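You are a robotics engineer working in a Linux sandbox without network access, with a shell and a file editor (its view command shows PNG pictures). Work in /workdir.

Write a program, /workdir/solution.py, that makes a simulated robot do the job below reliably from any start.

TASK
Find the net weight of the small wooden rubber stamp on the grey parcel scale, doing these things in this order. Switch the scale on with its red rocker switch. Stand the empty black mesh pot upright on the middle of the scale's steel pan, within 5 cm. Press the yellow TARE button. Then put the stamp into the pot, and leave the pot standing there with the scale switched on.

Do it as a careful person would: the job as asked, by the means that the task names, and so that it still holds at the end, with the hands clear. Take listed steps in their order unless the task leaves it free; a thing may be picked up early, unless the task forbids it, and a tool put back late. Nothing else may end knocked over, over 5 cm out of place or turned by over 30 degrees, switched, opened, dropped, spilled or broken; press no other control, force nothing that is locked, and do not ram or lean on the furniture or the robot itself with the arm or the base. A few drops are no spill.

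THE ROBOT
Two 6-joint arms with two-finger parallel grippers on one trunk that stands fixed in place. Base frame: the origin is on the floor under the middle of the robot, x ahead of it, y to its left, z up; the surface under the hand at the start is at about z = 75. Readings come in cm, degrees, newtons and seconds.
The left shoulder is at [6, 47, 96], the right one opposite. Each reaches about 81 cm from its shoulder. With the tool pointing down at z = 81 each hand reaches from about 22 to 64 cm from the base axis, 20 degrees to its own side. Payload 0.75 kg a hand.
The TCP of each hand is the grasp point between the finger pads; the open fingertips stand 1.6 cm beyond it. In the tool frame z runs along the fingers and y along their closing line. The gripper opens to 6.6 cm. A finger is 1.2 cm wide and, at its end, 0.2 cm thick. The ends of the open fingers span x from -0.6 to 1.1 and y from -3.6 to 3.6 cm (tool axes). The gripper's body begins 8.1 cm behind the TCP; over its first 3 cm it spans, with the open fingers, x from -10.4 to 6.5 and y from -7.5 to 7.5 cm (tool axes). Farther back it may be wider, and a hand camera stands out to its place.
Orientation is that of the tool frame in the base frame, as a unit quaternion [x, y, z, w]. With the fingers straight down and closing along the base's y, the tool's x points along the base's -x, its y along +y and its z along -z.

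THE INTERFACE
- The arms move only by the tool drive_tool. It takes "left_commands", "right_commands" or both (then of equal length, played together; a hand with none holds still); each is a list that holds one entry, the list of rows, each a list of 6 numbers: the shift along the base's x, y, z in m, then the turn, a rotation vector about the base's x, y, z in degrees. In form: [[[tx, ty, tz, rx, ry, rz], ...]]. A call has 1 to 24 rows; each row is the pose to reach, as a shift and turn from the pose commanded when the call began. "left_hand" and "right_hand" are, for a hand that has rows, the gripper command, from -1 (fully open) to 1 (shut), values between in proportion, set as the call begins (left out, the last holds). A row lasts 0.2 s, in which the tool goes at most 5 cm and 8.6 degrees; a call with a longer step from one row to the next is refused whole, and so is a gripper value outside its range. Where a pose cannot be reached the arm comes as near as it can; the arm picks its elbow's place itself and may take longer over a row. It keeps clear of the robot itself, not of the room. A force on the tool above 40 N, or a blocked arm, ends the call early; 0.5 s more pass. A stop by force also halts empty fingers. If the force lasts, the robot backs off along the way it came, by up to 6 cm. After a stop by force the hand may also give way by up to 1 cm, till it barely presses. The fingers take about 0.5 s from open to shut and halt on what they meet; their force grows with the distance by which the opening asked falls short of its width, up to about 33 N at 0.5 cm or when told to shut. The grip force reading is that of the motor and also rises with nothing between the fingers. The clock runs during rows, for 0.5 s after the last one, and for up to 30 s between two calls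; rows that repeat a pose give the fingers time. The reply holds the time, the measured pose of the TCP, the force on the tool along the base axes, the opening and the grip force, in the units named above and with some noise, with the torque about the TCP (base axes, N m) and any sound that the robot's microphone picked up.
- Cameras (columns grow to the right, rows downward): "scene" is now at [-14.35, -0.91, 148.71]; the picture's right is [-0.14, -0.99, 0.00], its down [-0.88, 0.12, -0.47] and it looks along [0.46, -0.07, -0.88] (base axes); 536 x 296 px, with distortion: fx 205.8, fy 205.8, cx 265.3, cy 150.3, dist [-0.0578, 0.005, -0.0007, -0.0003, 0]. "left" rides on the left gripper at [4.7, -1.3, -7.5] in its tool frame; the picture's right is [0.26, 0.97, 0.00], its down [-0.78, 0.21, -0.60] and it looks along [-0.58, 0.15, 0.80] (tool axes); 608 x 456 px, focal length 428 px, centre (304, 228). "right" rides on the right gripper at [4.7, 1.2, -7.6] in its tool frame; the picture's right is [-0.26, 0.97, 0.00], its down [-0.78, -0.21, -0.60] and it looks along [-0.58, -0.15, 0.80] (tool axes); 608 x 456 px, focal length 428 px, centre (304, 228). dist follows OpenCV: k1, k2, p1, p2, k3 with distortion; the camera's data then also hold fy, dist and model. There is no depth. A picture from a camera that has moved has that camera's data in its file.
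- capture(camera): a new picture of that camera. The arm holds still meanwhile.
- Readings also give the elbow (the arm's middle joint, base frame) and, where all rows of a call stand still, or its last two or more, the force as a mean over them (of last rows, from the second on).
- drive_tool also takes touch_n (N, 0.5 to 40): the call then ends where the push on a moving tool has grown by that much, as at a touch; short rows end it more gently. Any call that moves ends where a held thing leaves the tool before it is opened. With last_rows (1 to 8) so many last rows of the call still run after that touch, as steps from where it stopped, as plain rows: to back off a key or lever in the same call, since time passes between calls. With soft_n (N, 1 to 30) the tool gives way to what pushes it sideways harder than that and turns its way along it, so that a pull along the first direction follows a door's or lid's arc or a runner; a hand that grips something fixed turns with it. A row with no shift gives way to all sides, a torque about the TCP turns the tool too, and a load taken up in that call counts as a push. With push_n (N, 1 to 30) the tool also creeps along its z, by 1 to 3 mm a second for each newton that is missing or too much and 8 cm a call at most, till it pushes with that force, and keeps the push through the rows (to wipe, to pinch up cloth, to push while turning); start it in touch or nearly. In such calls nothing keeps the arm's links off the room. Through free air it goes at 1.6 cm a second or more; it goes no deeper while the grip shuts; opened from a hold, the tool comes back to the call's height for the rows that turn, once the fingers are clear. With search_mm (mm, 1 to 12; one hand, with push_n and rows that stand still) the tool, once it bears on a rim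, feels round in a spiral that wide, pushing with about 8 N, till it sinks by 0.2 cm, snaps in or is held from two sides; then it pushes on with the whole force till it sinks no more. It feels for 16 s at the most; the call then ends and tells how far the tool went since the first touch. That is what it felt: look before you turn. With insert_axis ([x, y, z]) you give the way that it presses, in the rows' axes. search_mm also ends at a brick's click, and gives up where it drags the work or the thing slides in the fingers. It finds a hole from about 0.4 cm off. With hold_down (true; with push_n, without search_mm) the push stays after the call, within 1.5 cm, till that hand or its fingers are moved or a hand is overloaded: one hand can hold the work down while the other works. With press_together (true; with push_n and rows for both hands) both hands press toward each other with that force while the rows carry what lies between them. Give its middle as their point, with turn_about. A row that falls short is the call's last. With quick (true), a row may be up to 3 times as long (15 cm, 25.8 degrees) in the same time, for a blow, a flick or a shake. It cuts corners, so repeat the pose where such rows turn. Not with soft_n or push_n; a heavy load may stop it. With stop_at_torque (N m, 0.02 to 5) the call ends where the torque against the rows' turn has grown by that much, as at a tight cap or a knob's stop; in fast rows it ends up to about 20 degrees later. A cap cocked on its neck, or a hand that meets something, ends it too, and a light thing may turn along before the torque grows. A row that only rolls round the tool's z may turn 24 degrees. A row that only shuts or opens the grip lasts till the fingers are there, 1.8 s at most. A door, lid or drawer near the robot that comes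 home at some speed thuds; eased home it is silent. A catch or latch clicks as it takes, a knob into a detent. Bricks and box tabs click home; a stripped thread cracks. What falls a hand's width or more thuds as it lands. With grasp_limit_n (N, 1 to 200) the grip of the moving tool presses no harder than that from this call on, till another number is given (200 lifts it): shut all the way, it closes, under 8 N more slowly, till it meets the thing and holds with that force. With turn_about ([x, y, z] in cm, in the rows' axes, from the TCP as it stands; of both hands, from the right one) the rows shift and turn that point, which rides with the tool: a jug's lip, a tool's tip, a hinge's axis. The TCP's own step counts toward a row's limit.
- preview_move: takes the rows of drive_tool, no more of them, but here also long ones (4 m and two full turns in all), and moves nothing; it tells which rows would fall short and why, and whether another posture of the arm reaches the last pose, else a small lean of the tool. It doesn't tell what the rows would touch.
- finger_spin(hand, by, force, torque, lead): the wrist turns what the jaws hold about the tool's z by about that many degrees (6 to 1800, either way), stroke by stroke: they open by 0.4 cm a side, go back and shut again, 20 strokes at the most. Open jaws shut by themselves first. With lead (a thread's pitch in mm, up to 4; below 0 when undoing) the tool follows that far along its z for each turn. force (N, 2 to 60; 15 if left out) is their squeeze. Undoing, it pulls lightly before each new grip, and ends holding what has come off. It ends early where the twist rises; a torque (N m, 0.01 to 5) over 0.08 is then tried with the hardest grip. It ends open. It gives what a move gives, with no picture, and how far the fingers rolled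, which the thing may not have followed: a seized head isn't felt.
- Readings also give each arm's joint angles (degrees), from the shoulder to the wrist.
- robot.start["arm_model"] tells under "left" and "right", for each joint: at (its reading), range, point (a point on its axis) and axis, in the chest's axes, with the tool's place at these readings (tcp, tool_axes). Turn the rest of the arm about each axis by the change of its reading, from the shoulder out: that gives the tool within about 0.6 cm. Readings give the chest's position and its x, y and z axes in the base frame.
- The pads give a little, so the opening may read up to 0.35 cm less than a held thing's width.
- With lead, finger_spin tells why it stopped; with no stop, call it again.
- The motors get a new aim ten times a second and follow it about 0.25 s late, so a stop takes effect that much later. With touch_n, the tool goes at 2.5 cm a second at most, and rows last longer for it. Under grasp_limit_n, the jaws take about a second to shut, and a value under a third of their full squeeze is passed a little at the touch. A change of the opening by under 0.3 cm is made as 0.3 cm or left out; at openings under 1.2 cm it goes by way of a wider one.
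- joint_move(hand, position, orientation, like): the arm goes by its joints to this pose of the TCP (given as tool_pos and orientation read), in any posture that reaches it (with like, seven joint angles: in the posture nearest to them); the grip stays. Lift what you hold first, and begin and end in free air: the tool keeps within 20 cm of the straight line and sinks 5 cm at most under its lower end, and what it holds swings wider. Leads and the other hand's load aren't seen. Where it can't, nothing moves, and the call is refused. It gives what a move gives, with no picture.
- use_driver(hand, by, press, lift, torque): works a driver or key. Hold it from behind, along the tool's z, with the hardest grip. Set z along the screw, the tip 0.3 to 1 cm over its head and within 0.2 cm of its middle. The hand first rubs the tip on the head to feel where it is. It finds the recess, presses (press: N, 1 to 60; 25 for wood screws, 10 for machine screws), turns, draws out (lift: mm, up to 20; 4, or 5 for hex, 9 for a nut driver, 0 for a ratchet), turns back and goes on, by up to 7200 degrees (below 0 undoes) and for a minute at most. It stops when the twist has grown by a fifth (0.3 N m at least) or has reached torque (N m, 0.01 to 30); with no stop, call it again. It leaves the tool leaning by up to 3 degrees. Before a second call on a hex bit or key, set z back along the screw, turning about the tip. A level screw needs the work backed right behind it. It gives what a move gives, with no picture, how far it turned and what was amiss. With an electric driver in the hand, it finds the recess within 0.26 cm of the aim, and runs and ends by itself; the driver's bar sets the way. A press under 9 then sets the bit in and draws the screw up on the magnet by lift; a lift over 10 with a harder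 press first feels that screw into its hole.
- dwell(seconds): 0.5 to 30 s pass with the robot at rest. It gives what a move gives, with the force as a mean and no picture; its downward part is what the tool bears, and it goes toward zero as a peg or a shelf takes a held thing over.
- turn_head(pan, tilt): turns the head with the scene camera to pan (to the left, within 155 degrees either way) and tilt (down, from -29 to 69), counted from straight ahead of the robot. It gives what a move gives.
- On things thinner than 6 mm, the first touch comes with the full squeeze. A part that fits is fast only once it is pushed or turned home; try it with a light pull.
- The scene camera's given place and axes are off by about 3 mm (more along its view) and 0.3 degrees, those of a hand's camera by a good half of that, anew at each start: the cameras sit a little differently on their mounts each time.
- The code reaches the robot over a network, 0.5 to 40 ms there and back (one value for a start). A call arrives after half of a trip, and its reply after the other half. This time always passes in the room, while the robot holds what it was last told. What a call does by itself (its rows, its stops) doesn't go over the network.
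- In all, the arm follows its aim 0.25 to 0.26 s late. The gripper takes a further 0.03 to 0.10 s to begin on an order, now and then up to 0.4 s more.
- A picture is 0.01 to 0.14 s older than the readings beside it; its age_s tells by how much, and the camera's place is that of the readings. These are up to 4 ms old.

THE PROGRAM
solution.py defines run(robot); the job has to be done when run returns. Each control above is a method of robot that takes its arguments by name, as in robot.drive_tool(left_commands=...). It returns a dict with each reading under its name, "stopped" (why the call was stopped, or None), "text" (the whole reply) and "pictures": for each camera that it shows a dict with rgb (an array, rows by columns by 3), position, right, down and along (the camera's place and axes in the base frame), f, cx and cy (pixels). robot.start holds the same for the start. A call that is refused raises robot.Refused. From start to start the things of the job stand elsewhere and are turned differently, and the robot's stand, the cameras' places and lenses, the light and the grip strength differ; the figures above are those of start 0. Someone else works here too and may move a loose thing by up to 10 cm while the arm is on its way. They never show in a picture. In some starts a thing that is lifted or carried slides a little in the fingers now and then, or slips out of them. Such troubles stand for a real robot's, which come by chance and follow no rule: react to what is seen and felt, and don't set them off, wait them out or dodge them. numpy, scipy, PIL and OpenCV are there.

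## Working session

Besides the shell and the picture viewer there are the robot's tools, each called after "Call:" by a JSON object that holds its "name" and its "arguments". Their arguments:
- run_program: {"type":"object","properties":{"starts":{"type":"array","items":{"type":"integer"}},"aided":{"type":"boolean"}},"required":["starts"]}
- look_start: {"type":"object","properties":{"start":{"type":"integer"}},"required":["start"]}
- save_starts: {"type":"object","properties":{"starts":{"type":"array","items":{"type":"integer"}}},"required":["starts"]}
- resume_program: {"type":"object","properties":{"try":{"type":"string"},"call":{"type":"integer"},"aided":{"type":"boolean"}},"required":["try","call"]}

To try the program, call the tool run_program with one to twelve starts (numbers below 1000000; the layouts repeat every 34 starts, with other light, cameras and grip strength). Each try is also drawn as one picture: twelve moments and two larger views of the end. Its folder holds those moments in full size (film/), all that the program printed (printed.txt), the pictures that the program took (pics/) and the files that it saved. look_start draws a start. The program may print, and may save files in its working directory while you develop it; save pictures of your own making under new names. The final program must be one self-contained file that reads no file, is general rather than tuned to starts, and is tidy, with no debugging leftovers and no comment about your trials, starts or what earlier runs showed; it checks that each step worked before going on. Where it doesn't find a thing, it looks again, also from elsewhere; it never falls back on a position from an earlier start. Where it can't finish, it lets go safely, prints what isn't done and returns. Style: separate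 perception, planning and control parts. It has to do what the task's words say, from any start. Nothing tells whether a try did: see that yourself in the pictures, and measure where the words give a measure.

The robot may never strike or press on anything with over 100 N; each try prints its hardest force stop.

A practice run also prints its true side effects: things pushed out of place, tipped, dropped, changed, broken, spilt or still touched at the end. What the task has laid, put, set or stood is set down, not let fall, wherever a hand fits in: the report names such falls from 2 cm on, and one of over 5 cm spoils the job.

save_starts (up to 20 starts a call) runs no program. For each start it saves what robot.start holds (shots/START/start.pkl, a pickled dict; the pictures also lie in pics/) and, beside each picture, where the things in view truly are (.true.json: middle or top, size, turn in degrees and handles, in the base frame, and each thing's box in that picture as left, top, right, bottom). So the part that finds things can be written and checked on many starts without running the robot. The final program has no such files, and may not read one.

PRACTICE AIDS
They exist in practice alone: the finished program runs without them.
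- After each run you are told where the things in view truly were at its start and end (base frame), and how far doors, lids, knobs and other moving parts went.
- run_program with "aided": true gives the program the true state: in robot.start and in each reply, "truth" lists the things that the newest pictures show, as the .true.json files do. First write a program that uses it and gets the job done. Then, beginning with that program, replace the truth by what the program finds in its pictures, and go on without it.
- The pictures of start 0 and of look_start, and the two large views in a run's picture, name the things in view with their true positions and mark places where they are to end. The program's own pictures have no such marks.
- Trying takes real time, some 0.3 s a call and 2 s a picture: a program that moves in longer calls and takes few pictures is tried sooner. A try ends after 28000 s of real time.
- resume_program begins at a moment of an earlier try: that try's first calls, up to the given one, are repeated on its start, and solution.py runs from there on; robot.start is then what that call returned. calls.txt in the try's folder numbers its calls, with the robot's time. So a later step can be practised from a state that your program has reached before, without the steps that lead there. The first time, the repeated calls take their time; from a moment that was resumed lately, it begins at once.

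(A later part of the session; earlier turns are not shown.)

```bash
cd /workdir; cat src/c_vision.py
```

```text
# ---------------------------------------------------------------------------------------------
# Perception
# ---------------------------------------------------------------------------------------------

class View:
    """A picture, its camera's pose, and the pixels that show the robot or what it holds."""

    def __init__(self, picture, camera=None, pivot=None):
        self.rgb = np.asarray(picture["rgb"], np.float32)
        self.camera = camera or camera_pose(picture)
        self.pivot = self.camera.p if pivot is None else pivot  # the camera's errors turn about it
        self.focal = np.array([picture["f"], picture.get("fy", picture["f"])])
        self.centre = np.array([picture["cx"], picture["cy"]]) - 0.5
        self.distortion = picture.get("dist")
        self.blocked = np.ones(self.rgb.shape[:2], np.uint8)
        self.blocked[3:-3, 3:-3] = 0
        self._images = {}

    def project(self, points):
        q = self.camera.inverse(points)
        xy = q[..., :2] / np.maximum(q[..., 2:], 0.3)
        if self.distortion is not None:
            k1, k2, p1, p2, k3 = self.distortion
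            r2 = np.minimum((xy ** 2).sum(-1, keepdims=True), 3.0)
            skew = 2 * (xy @ (p2, p1))[..., None]
            xy = xy * (1 + r2 * (k1 + r2 * (k2 + r2 * k3)) + skew) + r2 * (p2, p1)
        return xy * self.focal + self.centre

    def pixel_size(self, point):
        return max(self.camera.inverse(point)[2], 1.0) / self.focal[0]

    def block(self, corners, margin):
        """Leave out the pixels of a convex body and so many pixels around it."""
        hull = cv2.convexHull(np.round(self.project(corners)).astype(np.int32))
        cv2.fillConvexPoly(self.blocked, hull, 1)
        cv2.polylines(self.blocked, [hull], True, 1, 2 * margin + 1)

    def pixels(self, uv):
        """The rows and columns of points, held within the picture."""
        height, width = self.blocked.shape
        return (np.clip(uv[..., 1] + 0.5, 0, height - 1).astype(int),
                np.clip(uv[..., 0] + 0.5, 0, width - 1).astype(int))

    def shows(self, uv):
        return self.blocked[self.pixels(uv)] == 0

    def image(self, channel, blur):
        if (channel, blur) not in self._images:
            mixed = np.dstack([self.rgb, np.ptp(self.rgb, axis=2)]) @ np.float32(CHANNELS[channel])
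            self._images[channel, blur] = cv2.GaussianBlur(mixed, (0, 0), blur)
        return self._images[channel, blur]

    def slopes(self, channel, blur):
        """Where a channel falls: vectors of length near 1 at clear edges, and near 0 elsewhere."""
        rows, columns = np.gradient(self.image(channel, blur))
        fall = -np.dstack([columns, rows]) * (2.5 * blur)
        fall /= np.linalg.norm(fall, axis=2, keepdims=True) + 15.0
        return fall * (self.blocked == 0)[..., None]


def camera_pose(picture):
    axes = np.array([picture["right"], picture["down"], picture["along"]], float).T
    return Pose(np.array(picture["position"], float), Rotation.from_matrix(axes).as_matrix())


def sample(image, uv):
    return cv2.remap(image, uv.astype(np.float32), None, cv2.INTER_LINEAR, borderMode=cv2.BORDER_REPLICATE)


def outline(view, shape, pose, spacing):
    """Per part, points on its silhouette (in the thing's frame) and their outward picture normals."""
    hulls = []
    for part in shape:
        uv = view.project(pose(part.corners)).astype(np.float32)
        order = cv2.convexHull(uv, returnPoints=False)[:, 0]
        hulls.append((part, part.corners[order], uv[order], pose(part.corners)[:, 2].mean()))
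    for part, corners, uv, height in hulls:
        if part.channel is None or len(corners) < 3:
            continue
        ends = np.concatenate([[0.0], np.cumsum(np.linalg.norm(np.roll(uv, -1, 0) - uv, axis=1))])
        count = int(np.clip(ends[-1] / spacing, 20, 300))
        along = (np.arange(count) + 0.5) * ends[-1] / count
        side = np.clip(np.searchsorted(ends, along) - 1, 0, len(corners) - 1)
        share = (along - ends[side]) / (ends[side + 1] - ends[side] + 1e-9)
        step = (np.roll(corners, -1, 0) - corners)[side]
        points = corners[side] + share[:, None] * step
        at = view.project(pose(points))
        tangents = unit(view.project(pose(points + 0.05 * unit(step))) - at)
        normals = tangents[:, ::-1] * (1.0, -1.0)
        seen = np.ones(count, bool)
        for other, _, hull, other_height in hulls:
            if other.solid and other_height > height + 0.2:
                seen &= [cv2.pointPolygonTest(hull, (float(u), float(v)), True) < -1 for u, v in at]
        yield part, points[seen], normals[seen]


def nearest_edges(view, channel, uv, normals, span):
    """How far along each normal the channel falls most sharply, and by how much it falls there."""
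    blur = 0.8 if span <= 5 else 1.5
    offsets = np.arange(-span - 2, span + 2.1, 0.5)
    lines = uv[:, None] + offsets[:, None] * normals[:, None]
    tangents = (normals[:, ::-1] * (1.0, -1.0))[:, None]
    profile = sum(sample(view.image(channel, blur), lines + k * tangents) for k in (-1.5, 0.0, 1.5)) / 3
    fall = (profile[:, :-4] - profile[:, 4:]) * 1.5 * blur * view.shows(lines)[:, 2:-2]
    offsets = offsets[2:-2]
    peaks = (fall[:, 1:-1] >= fall[:, :-2]) & (fall[:, 1:-1] > fall[:, 2:])
    best = 1 + np.argmax(fall[:, 1:-1] * peaks * np.exp(-0.7 * (offsets[1:-1] / span) ** 2), axis=1)
    before, top, after = (fall[np.arange(len(uv)), best + k] for k in (-1, 0, 1))
    between = np.clip(0.5 * (before - after) / np.minimum(before - 2 * top + after, -1e-6), -0.5, 0.5)
    return offsets[best] + 0.5 * between, top * peaks[np.arange(len(uv)), best - 1]


@dataclass(frozen=True)
class Doubt:
    """How far a guessed pose may be off: across, up, in its yaw, and by a turn about the view's pivot."""
    across: float
    up: float
    yaw: float
    aim: float = 0.0


HAND_DOUBT = Doubt(1.5, 1.5, 8.0, 3.5)


@dataclass(frozen=True)
class Fit:
    pose: Pose
    support: dict  # per part, the share of its visible outline that lies on an edge
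    visible: dict  # per part, the share of its outline that is in view
    score: float  # the mean support of the parts, each counted as far as it is in view


def fit_shape(view, shape, guess, doubt, spans=(12, 8, 4, 2.5, 2.5), spacing=5.0, enough=0.4):
    """Move a shape from a guessed pose till its outline lies on the picture's edges.

    A part counts in full toward the score where the share `enough` of its outline is in view."""
    sigma = np.array([doubt.across, doubt.across, doubt.up, doubt.yaw] + 3 * [doubt.aim])

    def pose_at(x):
        x = x * sigma
        return guess.turned(x[3] * UP).shifted(x[:3]).turned(x[4:], view.pivot)

    def edges(pose, span):
        for part, points, normals in outline(view, shape, pose, spacing):
            uv = view.project(pose(points))
            shown = view.shows(uv)
            offsets, falls = np.zeros((2, 0))
            if shown.any():
                offsets, falls = nearest_edges(view, part.channel, uv[shown], normals[shown], span)
            yield part, points[shown], normals[shown], uv[shown], offsets, falls, shown.sum() / max(len(uv), 1)

    x = np.zeros(7)
    for span in spans:
        found = [(points, normals, (uv * normals).sum(1) + offsets, part.weight * np.clip(falls / 20 - 0.2, 0, 1))
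                 for part, points, normals, uv, offsets, falls, _ in edges(pose_at(x), span)]
        points, normals, targets, weights = (np.concatenate(column) for column in zip(*found))

        def misses(x):
            return (view.project(pose_at(x)(points)) * normals).sum(1) - targets

        slopes = np.array([(misses(x + 0.01 * e) - misses(x)) / 0.01 for e in np.eye(7)])
        for tolerance in (span, span / 2, span / 4, span / 4):
            miss = misses(x)
            w = 0.3 * weights / (1 + (miss / max(tolerance, 0.8)) ** 2) ** 2 / max(1.0, span / 3) ** 2
            x = x - np.linalg.solve((slopes * w) @ slopes.T + np.eye(7), (slopes * w) @ miss + x)

    support, visible, counts = {}, {}, {}
    for part, _, _, _, offsets, falls, share in edges(pose_at(x), 3):
        support[part.name] = np.sum((abs(offsets) < 1.5) & (falls > 8)) / max(len(falls), 1)
        visible[part.name] = share
        counts[part.name] = part.weight * min(1.0, share / enough)
    score = sum(support[name] * counts[name] for name in counts) / max(sum(counts.values()), 1.2)
    return Fit(pose_at(x), support, visible, score)


def likely_poses(view, shape, guesses, radius, blur, count):
    """Slide each guess over a level square; return the poses whose outlines best follow the picture's slopes."""
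    step = 1.3 * blur * view.pixel_size(guesses[0](focus(shape)))
    ticks = np.arange(-radius, radius + 1e-6, step)
    shifts = box(ticks, ticks, (0.0,))
    slopes = {part.channel: view.slopes(part.channel, blur) for part in shape if part.channel}
    scores = np.zeros((len(guesses), len(shifts)))
    for score, guess in zip(scores, guesses):
        for part, points, normals in outline(view, shape, guess, 10.0 * blur):
            if len(points):
                uv = view.project(guess(points) + shifts[:, None])
                score += part.weight * (slopes[part.channel][view.pixels(uv)] * normals).sum(2).mean(1)
    best, which = scores.max(0), scores.argmax(0)
    poses = []
    for _ in range(count):
        k = best.argmax()
        poses.append(guesses[which[k]].shifted(shifts[k]))
        best[np.linalg.norm(shifts - shifts[k], axis=1) < 4 * step] = -np.inf
    return poses


def best_fit(view, shape, guesses, doubt, **options):
    return max((fit_shape(view, shape, guess, doubt, **options) for guess in guesses), key=lambda fit: fit.score)


def find_anywhere(view, shape, guesses, radius):
    """A thing in a hand camera's picture, within a radius of one of some guesses."""
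    higher = [guess.shifted(UP * height) for guess in guesses for height in (0, -1.2, 1.2)]
    return best_fit(view, shape, guesses[:1] + likely_poses(view, shape, higher, radius, 2.5, 3), HAND_DOUBT)


def find_close(view, shape, guess, radius):
    """A thing in a hand camera's picture, within a radius of a guess that the hand's sag may have turned."""
    fit = fit_shape(view, shape, guess, HAND_DOUBT)
    if fit.score > 0.93:
        return fit
    leans = [np.zeros(3)] + [turn(UP * a) @ (4.0, 0, 0) for a in range(0, 360, 72)]
    guesses = [guess.turned(lean + UP * yaw, guess(focus(shape))) for lean in leans for yaw in (0, -5, 5)]
    return find_anywhere(view, shape, guesses, radius)


def find_mount(picture, mount, opening):
    """A hand camera's pose in the tool frame, trued by where the fingers show in its picture."""
    view = View(picture, mount)
    view.blocked[int(0.72 * len(view.blocked)):] = 1
    fingers = [Part(str(side), finger(side, opening), "dark", solid=False) for side in (-1, 1)]
    fit = fit_shape(view, fingers, Pose(np.zeros(3), np.eye(3)), Doubt(0.2, 0.2, 0.2), (20, 14, 8, 4, 2.5), 4.0)
    return fit.pose.inverse @ mount if fit.score > 0.7 else mount


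def contrast(view, part, pose):
    """How much a flat part of the panel stands out from the panel at its two ends."""
    middle, image = part.corners.mean(0), view.image(part.channel, 0.6)
    inside = middle + 0.4 * (part.corners - middle)
    beside = middle + box((-1, 1), (0,), (0,)) * (np.ptp(part.corners[:, 0]) / 2 + 1.0)
    return sample(image, view.project(pose(inside))[None]).mean() - sample(image, view.project(pose(beside))[None]).mean()


def find_scale(view, middle, radius):
    """The scale in a picture of the scene camera, or None."""
    guesses = [Pose(middle, turn(UP * yaw)) for yaw in range(0, 180, 4)]
    for start in likely_poses(view, [PAN], guesses, radius, 1.5, 3):
        fit = fit_shape(view, [PAN], start, Doubt(2.0, 0.3, 4.0), (5, 3, 2), 3.0)
        ways = fit.pose, fit.pose.turned(180 * UP)
        marks = [np.sum(np.clip([contrast(view, part, pose) for part in PANEL], -20, 40)) for pose in ways]
        if fit.support["pan"] > 0.7 and max(marks) > 55 and np.ptp(marks) > 25:
            return ways[int(np.argmax(marks))]
    return None


def find_far(view, shape, guesses, radius):
    """A small thing in a picture of the scene camera: the fits within a radius of some guesses, best first."""
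    starts = likely_poses(view, shape, guesses, radius, 0.8, 3)
    fits = [fit_shape(view, shape, start, Doubt(0.7, 0.1, 15.0), (2, 2), 1.5) for start in starts]
    return sorted(fits, key=lambda fit: -fit.score)


def find_held(view, shape, tool, held):
    """A thing in the fingers, which may have shifted, swung about the fingertips or slid down; or None."""
    expected, closing = tool @ held, tool.R[:, 1]
    for swings in (range(-14, 15, 7), range(-49, 50, 7)):
        guesses = [expected.turned(swing * closing + lean * np.cross(closing, UP), tool(FINGERTIP / 2)).shifted(-drop * UP)
                   for swing, lean, drop in product(swings, (0, -5, 5), (0.0, 0.8))]
        starts = [expected] + likely_poses(view, shape, guesses, 1.0, 3.5, 6)
        fit = best_fit(view, shape, starts, Doubt(0.3, 0.3, 3.0, 4.0), enough=0.07)
        if fit.score > 0.65 and min(fit.support.values()) > 0.35:
            return fit
    return None


def wood_in_pot(view, pot):
    """The share of the pot's floor, as far as it shows through the mouth, that is covered with wood; or None."""
    inside = view.blocked == 0
    for height in (POT_FLOOR, POT_HEIGHT):
        disc = np.zeros_like(view.blocked)
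        ring = view.project(pot(lathe((POT_INSIDE, height))))
        cv2.fillConvexPoly(disc, cv2.convexHull(np.round(ring).astype(np.int32)), 1)
        inside &= disc > 0
    if inside.sum() * view.pixel_size(pot.p) ** 2 < 20:
        return None
    warmth = view.image("wood", 1.5) / (view.image("light", 1.5) + 15)
    return np.mean(warmth[inside] > np.percentile(warmth[inside], 25) + 0.15)


def display_image(view, scale):
    """The display seen square on, 20 pixels a cm; and the share of it that is in view."""
    (left, low, z), (right, high, _) = DISPLAY.min(0), DISPLAY.max(0)
    x, y = np.meshgrid(np.arange(left + 0.2, right - 0.2, 0.05), np.arange(high - 0.15, low + 0.15, -0.05))
    uv = view.project(scale(np.dstack([x, y, np.full_like(x, z)])))
    return sample(view.image("light", 0.5), uv), view.shows(uv).mean()


def glyph_image(glyph):
    image = np.zeros((4 * 59, 4 * 32), np.uint8)
    stroke = np.array([point.split(",") for point in GLYPHS[glyph].split()], np.int32)
    cv2.polylines(image, [4 * stroke], False, 255, 29)
    return cv2.GaussianBlur(np.float32(image[::4, ::4]), (0, 0), 1.3)


def read_digits(image):
    """The number on the display, as text; "" if the display is blank, None if it can't be made out."""
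    image = cv2.GaussianBlur(image, (0, 0), 1.0)
    depth = cv2.morphologyEx(image, cv2.MORPH_BLACKHAT, cv2.getStructuringElement(cv2.MORPH_ELLIPSE, (15, 15)))
    ink = depth / (cv2.blur(cv2.dilate(depth, np.ones((5, 21), np.uint8)), (9, 3)) + 6.0)
    ink = cv2.copyMakeBorder(ink, 3, 3, 3, 3, cv2.BORDER_CONSTANT, value=0)

    def match(glyph, left):
        left = max(0, int(round(left)))
        return cv2.matchTemplate(ink[:, left:left + 38], glyph_image(glyph), cv2.TM_CCOEFF_NORMED).max()

    def layouts():
        """The centred text's possible signs and numbers of digits, with its first digit's place."""
        for sign, count in product(("", "-"), (1, 2, 3)):
            left = (image.shape[1] - (count + 1.6 - 0.6 * len(sign)) * DIGIT_WIDTH) / 2
            if not sign or match(sign, left - DIGIT_WIDTH) > 0.6:
                yield match("g", left + (count + 0.5) * DIGIT_WIDTH), sign, count, left

    unit_match, text, count, left = max(layouts())
    if unit_match < 0.55:
        return "" if np.percentile(depth[5:-5, 40:-40], 90) < 6 and image.mean() < 235 else None
    for place in range(count):
        matches = sorted((match(digit, left + place * DIGIT_WIDTH), digit) for digit in "0123456789")
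        if matches[-1][0] < max(0.6, matches[-2][0] + 0.02):
            return None
        text += matches[-1][1]
    return text


def read_display(view, scale):
    image, shown = display_image(view, scale)
    return read_digits(image) if shown > 0.93 else None
```

```bash
cd /workdir; cat src/d_plan.py src/e_hand.py
```

```text
# ---------------------------------------------------------------------------------------------
# Planning
# ---------------------------------------------------------------------------------------------

BENCH_HEIGHT = 75.0
# Shares of the arm's length from shoulder to wrist. The straighter the arm, the more force its friction reads as.
EASY_STRETCH, FULL_STRETCH = 0.91, 0.951
TRAVEL_HEIGHT = 22.0  # of the empty tool over the bench
CARRY_HEIGHT = 2.5  # of a carried thing's foot over the pan
KNOB_GRIP = np.array([0.3, 0.0, 0.9])  # the knob's widest place in the tool frame
GRIPPER_BODY = np.vstack([box(np.linspace(-10.4, 6.5, 6), np.linspace(-7.5, 7.5, 5), (-8.1, -11.1)),
                          box((-4, 0, 4), (-4, 0, 4), (-5.5, -15.0, -20.0))])


class Kinematics:
    """An arm of waist, shoulder, elbow and a three-axis wrist, measured from the robot's own model."""

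    def __init__(self, model, chest):
        points = chest(model["point"])
        self.shoulder = points[1]
        self.upper_arm = np.linalg.norm(points[3] - points[1])
        self.forearm = np.linalg.norm(points[5] - points[3])
        self.hand = np.linalg.norm(chest(model["tcp"]) - points[5])

    def forearm_frame(self, waist, shoulder, elbow):
        """The wrist's place, with z along the forearm and y along the elbow's axis."""
        upper, lower = (turn(UP * waist) @ turn((0, pitch, 0)) for pitch in (shoulder, shoulder + elbow))
        return Pose(self.shoulder + self.upper_arm * upper[:, 2] + self.forearm * lower[:, 2], lower)

    def pose(self, joints):
        wrist = Rotation.from_euler("ZYZ", joints[3:], degrees=True).as_matrix()
        return self.forearm_frame(*joints[:3]) @ Pose(self.hand * wrist[:, 2], wrist)

    def stretch(self, pose):
        """The share of the arm's length that a tool pose asks for."""
        return np.linalg.norm(pose((0, 0, -self.hand)) - self.shoulder) / (self.upper_arm + self.forearm)

    def joints(self, pose):
        """The joint angles for a tool pose, elbow up. A roll of 0 has the camera toward the shoulder."""
        span = pose((0, 0, -self.hand)) - self.shoulder
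        a, b, c = self.upper_arm, self.forearm, np.linalg.norm(span)
        elbow = np.degrees(np.arccos(np.clip((c * c - a * a - b * b) / (2 * a * b), -1, 1)))
        lift = np.degrees(np.arccos(np.clip((a * a + c * c - b * b) / (2 * a * c), -1, 1)))
        arm = heading(span), angle_between(span, UP) - lift, elbow
        w = self.forearm_frame(*arm).R.T @ pose.R
        return np.array([*arm, heading(w[:, 2]), angle_between(w[:, 2], UP), heading((-w[2, 0], w[2, 1]))])

    def bearing(self, point):
        return heading(point - self.shoulder)

    def strain(self, pose):
        """0 for a pose well within the joints' ranges, and growing as it nears and passes their ends."""
        _, shoulder, elbow, twist, pitch, roll = self.joints(pose)
        stretch = self.stretch(pose)
        excess = (8 * (stretch - EASY_STRETCH), 30 * (stretch - FULL_STRETCH), shoulder - 78, elbow - 150,
                  abs(twist) - 100, 14 - pitch, (30 - pitch) / 100, pitch - 118, abs(roll) - 164)
        return float(np.maximum(excess, 0).sum())

    def leaned_into_reach(self, pose, pivot):
        """The pose, leaned about a pivot by as little as brings the wrist within reach."""
        for _ in range(6):
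            angle = np.clip(100 * (self.stretch(pose) - FULL_STRETCH), 0.0, 5.0)
            pose = pose.turned(turn(UP * self.bearing(pose.p)) @ (0, -angle, 0), pivot)
        return pose

    def raised(self, pose, height, stretch=FULL_STRETCH):
        """The pose at that height or above, drawn in toward the shoulder till it needs that stretch at most."""
        pose = pose.shifted(UP * max(height - pose.p[2], 0.0))
        inward = unit(flat(self.shoulder - pose.p))
        for _ in range(80):
            if self.stretch(pose) <= stretch:
                break
            pose = pose.shifted(0.25 * inward)
        return pose

    def path(self, start, goal, step):
        """Poses from start to goal on an arc round the waist, the tool rolling the way its joint allows."""
        def coordinates(pose):
            bearing = self.bearing(pose.p)
            local = Pose(self.shoulder, turn(UP * bearing)).inverse @ pose
            lean = turn_onto(-UP, local.R[:, 2])
            level = (turn(lean) @ tool_axes(0, 0, 0)).T @ local.R
            roll = self.joints(pose)[5]
            return np.array([bearing, *local.p, *lean, roll + wrapped(heading(level[:, 0]) - roll)])

        def pose_at(c):
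            return Pose(self.shoulder, turn(UP * c[0])) @ Pose(c[1:4], turn(c[4:7]) @ tool_axes(0, 0, c[7]))

        a, b = coordinates(start), coordinates(goal)
        turning = abs(b[0] - a[0]) + np.linalg.norm((b - a)[4:])
        count = int(max(1, np.ceil(np.linalg.norm(goal.p - start.p) / step), np.ceil(turning / min(7.5, 5 * step))))
        return [start] + [pose_at(a + (b - a) * (k + 1) / count) for k in range(count)]


def tool_axes(bearing, tilt, roll):
    """Fingers down, leaning toward a bearing. The camera is under the fingers at roll 0, over them at 180."""
    return turn(UP * bearing) @ turn((0, 180 - tilt, 0)) @ turn(UP * roll)


def gap_to_box(points, pose, corners):
    local = pose.inverse(points)
    outside = np.maximum(corners.min(0) - local, local - corners.max(0))
    return (np.linalg.norm(np.maximum(outside, 0), axis=1) + np.minimum(outside.max(1), 0)).min()


class World(dict):
    """The poses of the things, as far as they are known."""

    def crowding(self, tool, ignore=None):
        """By how much the gripper's body lacks a safe distance from the bench and the things."""
        points = tool(GRIPPER_BODY)
        gaps = [gap_to_box(points, pose, thing.bounds) for thing, pose in self.items() if thing is not ignore]
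        return max(0.0, 2.5 - min([points[:, 2].min() - BENCH_HEIGHT - 2.0, *gaps]))

    def is_over_pan(self, point):
        return SCALE in self and (abs(self[SCALE].inverse(point)) <= PAN.corners.max(0) + 99 * UP).all()

    def ground(self, point):
        """The point of the pan or the bench that lies under a point."""
        return flat(point) + UP * (self[SCALE].p[2] if self.is_over_pan(point) else BENCH_HEIGHT)

    @property
    def pot_offset(self):
        """How far the pot stands from the middle of the pan."""
        return np.linalg.norm(self[POT].p - self[SCALE].p) + 99 * (self[POT].lean > 10) if POT in self else np.inf


def cheapest(options):
    return min(options, key=lambda option: option[0])[1:]


def view_cost(axes):
    """A price for how far the hand camera's line of sight past the fingertips is from the vertical."""
    return (angle_between(axes @ (-0.45, 0.0, 0.89), -UP) / 25) ** 2


def fingertip(axes):
    """The point of the shut fingertips to press with, in the tool frame: toward the edge that is lower."""
    return FINGERTIP + (0.25 * np.clip(-axes[2, 0] / 0.15, -1, 1), 0.0, 0.0)


def pressing_pose(point, axes):
    return Pose(point - axes @ fingertip(axes), axes)


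def plan_press(arms, world, point):
    """The arm and the tool's axes for looking at a point of the panel and pressing it."""
    def options():
        for side, arm in arms.items():
            for tilt, roll in product(range(5, 50, 4), range(-160, 161, 20)):
                axes = tool_axes(arm.bearing(point), tilt, roll)
                contact = pressing_pose(point, axes)
                look = contact.shifted(UP * SCALE.looks[0])
                across = abs(axes[:, 0] @ world[SCALE].R[:, 0])
                cost = (tilt / 20) ** 2 + view_cost(axes) + 0.5 * across + 3 * (arm.strain(contact) + arm.strain(look))
                yield cost + 5 * (world.crowding(contact) + world.crowding(look)), side, axes
    return cheapest(options())


def plan_look(arms, world, point, near, distance, avoid=()):
    """An arm and a tool pose that show a point between the open fingers, from no line of sight in avoid."""
    clear_of_pot = POT in world and np.linalg.norm(flat(point - world[POT].p)) > POT_RADIUS

    def options():
        for side, arm in arms.items():
            for tilt, roll in product(range(-10, 50, 6), range(-160, 161, 20)):
                axes = tool_axes(arm.bearing(point), tilt, roll)
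                sight = axes @ unit(np.array([-0.45, 0.0, 0.89]))
                tool = Pose(point - (distance - 9.0) * sight, axes)
                cost = view_cost(axes) + 3 * arm.strain(tool) + 5 * world.crowding(tool)
                cost += np.linalg.norm(arm.joints(tool) - arm.joints(near[side])) / 160
                cost += np.linalg.norm(tool.p - near[side].p) / 25
                if clear_of_pot:
                    line = np.linspace(point, tool((4.7, 0, -7.5)), 15)
                    fingers = tool(box((0,), (-5, 0, 5), (1.6, -3.0)))
                    gap = gap_to_box(np.vstack([line, fingers]), world[POT], POT.bounds)
                    cost += 3 * max(0.0, 3.0 - gap)
                yield cost + sum(4 * (angle_between(sight, line) < 14) for line in avoid), side, tool, sight
    return cheapest(options())


def plan_spot(arms, scale, pot_side, stamp_side):
    """Where to stand the pot: the middle of the pan, or a little nearer where the arms' reach is short."""
    def options():
        for shift in box(np.arange(-3, 3.1, 0.5), np.arange(-3, 3.1, 0.5), (0,)):
            if np.linalg.norm(shift) <= 3.0:
                spot = scale.p + shift
                far = [np.linalg.norm(flat(spot - arms[side].shoulder)) for side in (stamp_side, pot_side)]
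                yield max(far[0] - 58, 0) ** 2 + 0.4 * max(far[1] - 62, 0) ** 2 + 1.2 * shift @ shift, spot
    return cheapest(options())[0]


def wall_grip(pot, axes, wall):
    """The tool's pose with the pot's wall between the fingers; wall is the sign of tool y toward that wall."""
    outward = wall * unit(flat(axes[:, 1]))
    depth = 1.5 - angle_between(axes[:, 2], -UP) / 40  # slanting fingers bear on less of the curved wall
    return Pose(pot((0, 0, POT_HEIGHT - depth)) + (POT_RADIUS - 0.1) * outward, axes)


def knob_grip(stamp, axes):
    return Pose(stamp((0, 0, KNOB_HEIGHT)) - axes @ KNOB_GRIP, axes)


def plan_transfer(arm, world, thing, grips, above):
    """A grip that suits both where a thing stands and the place above its goal.

    Each of the grips is a function of the thing's pose and the tool's axes; the result is one of the pose."""
    stands = world[thing]

    def cost_at(pose, grip, tilt, swing, heights):
        tool = grip(pose, tool_axes(arm.bearing(pose.p) + swing, tilt, 180))
        strain = sum(arm.strain(tool.shifted(UP * height)) for height in heights)
        return 3 * strain + 5 * world.crowding(tool, thing) + abs(swing) / 200

    def options():
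        for grip, tilt, sign in product(grips, range(12, 37 if thing is STAMP else 31, 3), (-1, 1)):
            swings = [sign * swing for swing in range(12, 130, 6)]
            pick, swing = min((cost_at(stands, grip, tilt, s, (0, thing.looks[0])), s) for s in swings)
            place = min(cost_at(Pose(above, np.eye(3)), grip, tilt, s, (0,)) for s in swings[:8])
            axes = tool_axes(arm.bearing(stands.p) + swing, tilt, 180)
            yield pick + place + (tilt / 22) ** 2, partial(grip, axes=axes)
    return cheapest(options())[0]


def plan_hold(arm, held, point, roll_sign):
    """The tool's pose that has a held thing upright with its foot at a point, turned as suits the arm."""
    def options():
        for yaw in range(0, 360, 4):
            tool = Pose(point, turn(UP * yaw)) @ held.inverse
            roll = arm.joints(tool)[5]
            yield 3 * arm.strain(tool) + abs(roll - 155 * roll_sign) / 50 + 50 * (roll * roll_sign < 0), tool
    return cheapest(options())[0]


def room_in_pot(pot, points):
    """The least distance from the pot's wall of those points that are under its rim."""
    local = pot.inverse(points)
    under = local[local[:, 2] < POT_HEIGHT + 0.1]
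    return POT_INSIDE - np.linalg.norm(under[:, :2], axis=1).max(initial=0.0)


def plan_lowering(arm, pot, entry, held, opening):
    """The tool's lowest pose with the stamp in the pot and room for the fingers to open.

    Leaning the stamp puts the slanting fingers nearer to the middle of the pot's mouth."""
    wedges = [finger(side, opening + 0.3) for side in (-1, 1)]
    edges = np.vstack([np.linspace(wedge[:4], wedge[4:], 23).reshape(-1, 3) for wedge in wedges])
    block = held(box((-3, 3), (-1.4, 1.4), (0.0, 2.0)))
    forward = unit(flat(entry.R[:, 0]))

    def options():
        for lean, shift, gap in product(range(-8, 15, 2), np.arange(-0.4, 0.61, 0.1), np.arange(0.0, 3.1, 0.1)):
            tool = entry.turned(lean * np.cross(UP, forward))
            corners = tool(block)
            tool = tool.shifted(flat(pot.p - corners.mean(0)) + shift * forward
                                + UP * (pot.p[2] + POT_FLOOR + gap - corners[:, 2].min()))
            fall = tool(block).mean(0)[2] - 1.0 - pot.p[2] - POT_FLOOR
            lack = max(0, -room_in_pot(pot, tool(edges))) + max(0, 0.25 - room_in_pot(pot, tool(block)))
            yield fall + abs(lean) / 40 + 8 * lack + 200 * max(0, arm.stretch(tool) - FULL_STRETCH), tool, gap
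    return cheapest(options())


# ---------------------------------------------------------------------------------------------
# Control
# ---------------------------------------------------------------------------------------------

FULL_OPENING = 6.6
MOST_PUSH = 36.0  # N
BEARING_FORCE = 16.0  # N; more upward force than the joints' friction accounts for
JOINT_PLAY = np.array([0.18, 0.85, 0.32, 0.1, 0.25, 0.15])  # how far each joint's friction holds it behind its aim


class Setback(Exception):
    """An attempt at a step has failed; the step may be tried again."""


@dataclass
class Load:
    """A thing in a hand."""
    thing: Thing
    held: Pose  # in the tool frame
    origin: np.ndarray  # where it was picked up


class Body:
    """The robot, its latest readings and its scene camera."""

    def __init__(self, robot):
        self.robot = robot
        self.readings = robot.start
        self.chest = Pose(np.array(robot.start["chest position"]), np.array(robot.start["chest axes"]).T)
        self.sounds = []
        self.hands = {side: Hand(self, side) for side in ("left", "right")}
        self.arms = {side: hand.arm for side, hand in self.hands.items()}

    def call(self, control, **arguments):
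        try:
            self.readings = getattr(self.robot, control)(**arguments)
        except self.robot.Refused as refusal:
            raise Setback(f"the robot refused a move ({refusal})")
        self.sounds += [line for line in self.readings["text"].splitlines() if line.startswith("heard")]
        return self.readings

    def heard(self, sound):
        return any(sound in line for line in self.sounds)

    def picture(self, camera):
        return self.robot.capture(camera=camera)["pictures"][camera]

    def nearest_side(self, point):
        return min(self.arms, key=lambda side: np.linalg.norm(point - self.arms[side].shoulder))

    def take_turn(self, side):
        """The hand of that side, with the other one out of its way."""
        self.hands["left" if side == "right" else "right"].park()
        return self.hands[side]

    def park(self):
        for hand in sorted(self.hands.values(), key=lambda hand: hand.tool.p[2]):
            hand.park()

    def scene(self, pan, tilt):
        """A new view of the scene camera, with the grippers left out."""
        if not np.allclose(self.readings["head pan, tilt"], (pan, tilt), atol=1.0):
            self.call("turn_head", pan=pan, tilt=tilt)
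        view = View(self.picture("scene"))
        for hand in self.hands.values():
            view.block(hand.tool(box((-10, 6.5), (-7.5, 7.5), (-8, -13))), 1)
            for side in (-1, 1):
                view.block(hand.tool(np.vstack([finger(side, hand.opening), finger_root(side, hand.opening)])), 2)
        return view


class Hand:
    """One arm with its gripper and camera.

    The joints' readings miss some degrees of sag. Each look at a thing whose upright is known updates
    a correction for that, and all poses given to or by this class are the corrected ones."""

    def __init__(self, body, side):
        self.body, self.side = body, side
        self.arm = Kinematics(body.robot.start["arm_model"][side], body.chest)
        picture = body.robot.start["pictures"][side]
        self.stated_mount = self.reading.inverse @ camera_pose(picture)
        self.mount = find_mount(picture, self.stated_mount, self.opening)
        self.correction = np.eye(3)
        self.play = np.zeros(6)
        self.command = self.reading  # the sum of all commands; only its changes are used
        self.load = None

    def _read(self, name):
        return np.array(self.body.readings[f"{self.side}_{name}"])

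    @property
    def reading(self):
        return Pose(self._read("tool_pos"), Rotation.from_quat(self._read("orientation")).as_matrix())

    @property
    def tool(self):
        return Pose(self.reading.p, self.correction @ self.reading.R)

    @property
    def opening(self):
        return float(self._read("opening"))

    @property
    def force(self):
        return self._read("wrist_force")

    @property
    def roll_sign(self):
        return np.sign(self.arm.joints(self.reading)[5])

    def view(self):
        picture = self.body.picture(self.side)
        reading = camera_pose(picture) @ self.stated_mount.inverse
        tool = Pose(reading.p, self.correction @ reading.R)
        view = View(picture, tool @ self.mount, tool.p)
        for side in (-1, 1):
            view.block(tool(finger(side, self.opening)), 6)
            view.block(tool(finger_root(side, self.opening)), 10)
        return view

    def straighten(self, view, seen, expected):
        """Take the tilt between a thing as seen and as it must stand for the hand's own; return the thing's pose."""
        fix = turn_onto(seen.R @ expected.R[2], UP)
        self.correction = turn(fix) @ self.correction
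        return seen.turned(fix, view.pivot)

    def _drive(self, rows, **options):
        """Drive through poses, each given as its shift and turn from the last command."""
        self.command = self.command.turned(rows[-1][3:]).shifted(rows[-1][:3])
        rows = [[float(value) for value in row * (0.01, 0.01, 0.01, 1, 1, 1)] for row in np.array(rows)]
        return self.body.call("drive_tool", **{f"{self.side}_commands": [rows]}, **options)

    def _follow(self, path, rest=2):
        """Drive along poses as they should read, each joint led by the play that its friction asks for."""
        joints, play = self.arm.joints(path[0]), self.play
        offset = self.arm.joints(self.reading) - joints
        aims = [self.arm.pose(joints + play)]
        for pose in path[1:]:
            change = wrapped(self.arm.joints(pose) - joints)
            joints = joints + change
            play = np.clip(play + 12 * JOINT_PLAY * change, -JOINT_PLAY, JOINT_PLAY)
            start, aim = aims[-1], self.arm.pose(joints + play)
            shift, rotation = aim.p - start.p, turn_vector(aim.R @ start.R.T)
            count = int(max(np.linalg.norm(shift) / 4.5, np.linalg.norm(rotation) / 8.3)) + 1
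            aims += [start.turned(rotation * k / count).shifted(shift * k / count) for k in range(1, count + 1)]
        aims += [aims[-1]] * rest
        for first in range(0, len(aims) - 1, 24):
            reply = self._drive([aims[first].step_to(aim) for aim in aims[first + 1:first + 25]])
            if reply["stopped"]:
                self.play = np.zeros(6)
                return reply["stopped"]
            if "out of reach" in reply["text"]:
                break
        self.play = np.clip(play + wrapped(joints + offset - self.arm.joints(self.reading)), -JOINT_PLAY, JOINT_PLAY)
        return None

    def _target(self, goal, pivot=None):
        target = Pose(goal.p, self.correction.T @ goal.R)
        return self.arm.leaned_into_reach(target, goal.p if pivot is None else pivot)

    def move(self, goal, within=0.5, step=2.5, pivot=None):
        """Go to a pose, and correct till the tool is within that distance of it."""
        target = self._target(goal, pivot)
        stops = 0
        for _ in range(7):
            miss = np.linalg.norm((target.p - self.reading.p) * (1.0, 1.0, 0.6))
            if miss < within and np.linalg.norm(turn_vector(target.R @ self.reading.R.T)) < 0.6 + 3 * within:
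                return
            stopped = self._follow(self.arm.path(self.reading, target, step), 4 if within < 0.3 else 2)
            if stopped and self.load and self.opening < self.load.thing.widths[0]:
                raise Setback(f"the {self.load.thing.name} has slipped out of the fingers")
            if stopped:
                stops += 1
                if stops > (2 if self.arm.stretch(self.reading) > EASY_STRETCH else 0):
                    raise Setback(f"a force has stopped the {self.side} arm")
            elif self.force[2] > BEARING_FORCE and self.reading.p[2] > target.p[2] + 0.2:
                raise Setback(f"the {self.side} hand has come down on something")
        if np.linalg.norm(target.p - self.reading.p) > within + 0.8:
            raise Setback(f"the {self.side} arm can't get to its place")

    def _over(self, pose, height, stretch=FULL_STRETCH):
        """A pose raised to that height, and drawn in to that stretch of the arm."""
        raised = self.arm.raised(Pose(pose.p, self.correction.T @ pose.R), height, stretch)
        return Pose(raised.p, pose.R)

    def rise(self, height):
        if self.tool.p[2] < height - 1.0:
            self.move(self._over(self.tool, height), 1.5)

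    def travel(self, goal, within=0.5):
        """Go to a pose by way of a height that is clear of all things, the arm well bent on the way."""
        height = BENCH_HEIGHT + TRAVEL_HEIGHT
        if np.linalg.norm(flat(goal.p - self.tool.p)) > 4 or np.linalg.norm(turn_vector(goal.R @ self.tool.R.T)) > 20:
            self.rise(height)
            for pose, stretch in ((self.tool, EASY_STRETCH), (goal, EASY_STRETCH), (goal, FULL_STRETCH)):
                self.move(self._over(pose, height, stretch), 2.0, 3.5)
        self.move(goal, within)

    def park(self):
        """Stand clear of the things and of the scene camera's view."""
        place = self.arm.shoulder + (23.0, -0.06 * self.arm.shoulder[1], 9.0)
        if np.linalg.norm(place - self.tool.p) > 4:
            self.rise(BENCH_HEIGHT + TRAVEL_HEIGHT)
            roll = np.clip(self.arm.joints(self.reading)[5], -150, 150)
            self.move(Pose(place, tool_axes(self.arm.bearing(place), 0, roll)), 3.0, 3.5)

    def grip(self, opening):
        """Open the fingers that wide; 0 shuts them."""
        command = float(np.clip(1 - 2 * opening / FULL_OPENING, -1, 1))
        self._drive([[0.0] * 6] * 3, **{f"{self.side}_hand": command})

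    def _sink(self, depth):
        """Step down by at most that depth, steering the tool along the vertical; yield each step's descent.

        Left to themselves, the soft joints would let the tool slide sideways as the force on it grows."""
        start = self.reading
        stopped = self._follow([start, start.shifted(-0.25 * UP)])
        for _ in range(int(4 * depth) + 30):
            height = self.reading.p[2]
            if stopped or height < start.p[2] - depth:
                return
            step = 0.6 * self.reading.step_to(start)
            step[2] = -0.25
            stopped = self._drive([step] * 3)["stopped"]
            yield height - self.reading.p[2]

    def feel_down(self, depth):
        """Step down by at most that depth; tell whether something has come to bear the tool or its load."""
        lag, friction = 0.0, 7.0
        for sunk in self._sink(depth):
            lag = max(0.0, lag + 0.22 - sunk)
            if sunk > 0.18:
                friction = max(friction, self.force[2])
            if lag > 0.9 or self.force[2] > friction + 4.0:
                return True
        return bool(self.body.readings["stopped"])

    def push(self, depth):
        """Push straight down, by at most that depth, and come back the same way; tell whether something clicked."""
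        command, play = self.command, self.play
        self.body.sounds.clear()
        for _ in self._sink(depth):
            if self.body.heard("click") or np.linalg.norm(self.force) > MOST_PUSH:
                break
        if not self.body.readings["stopped"]:
            way_back = self.command.step_to(command)
            self._drive([way_back * min(k / 5, 1.0) for k in range(1, 8)])
            self.play = play
        return self.body.heard("click")
```

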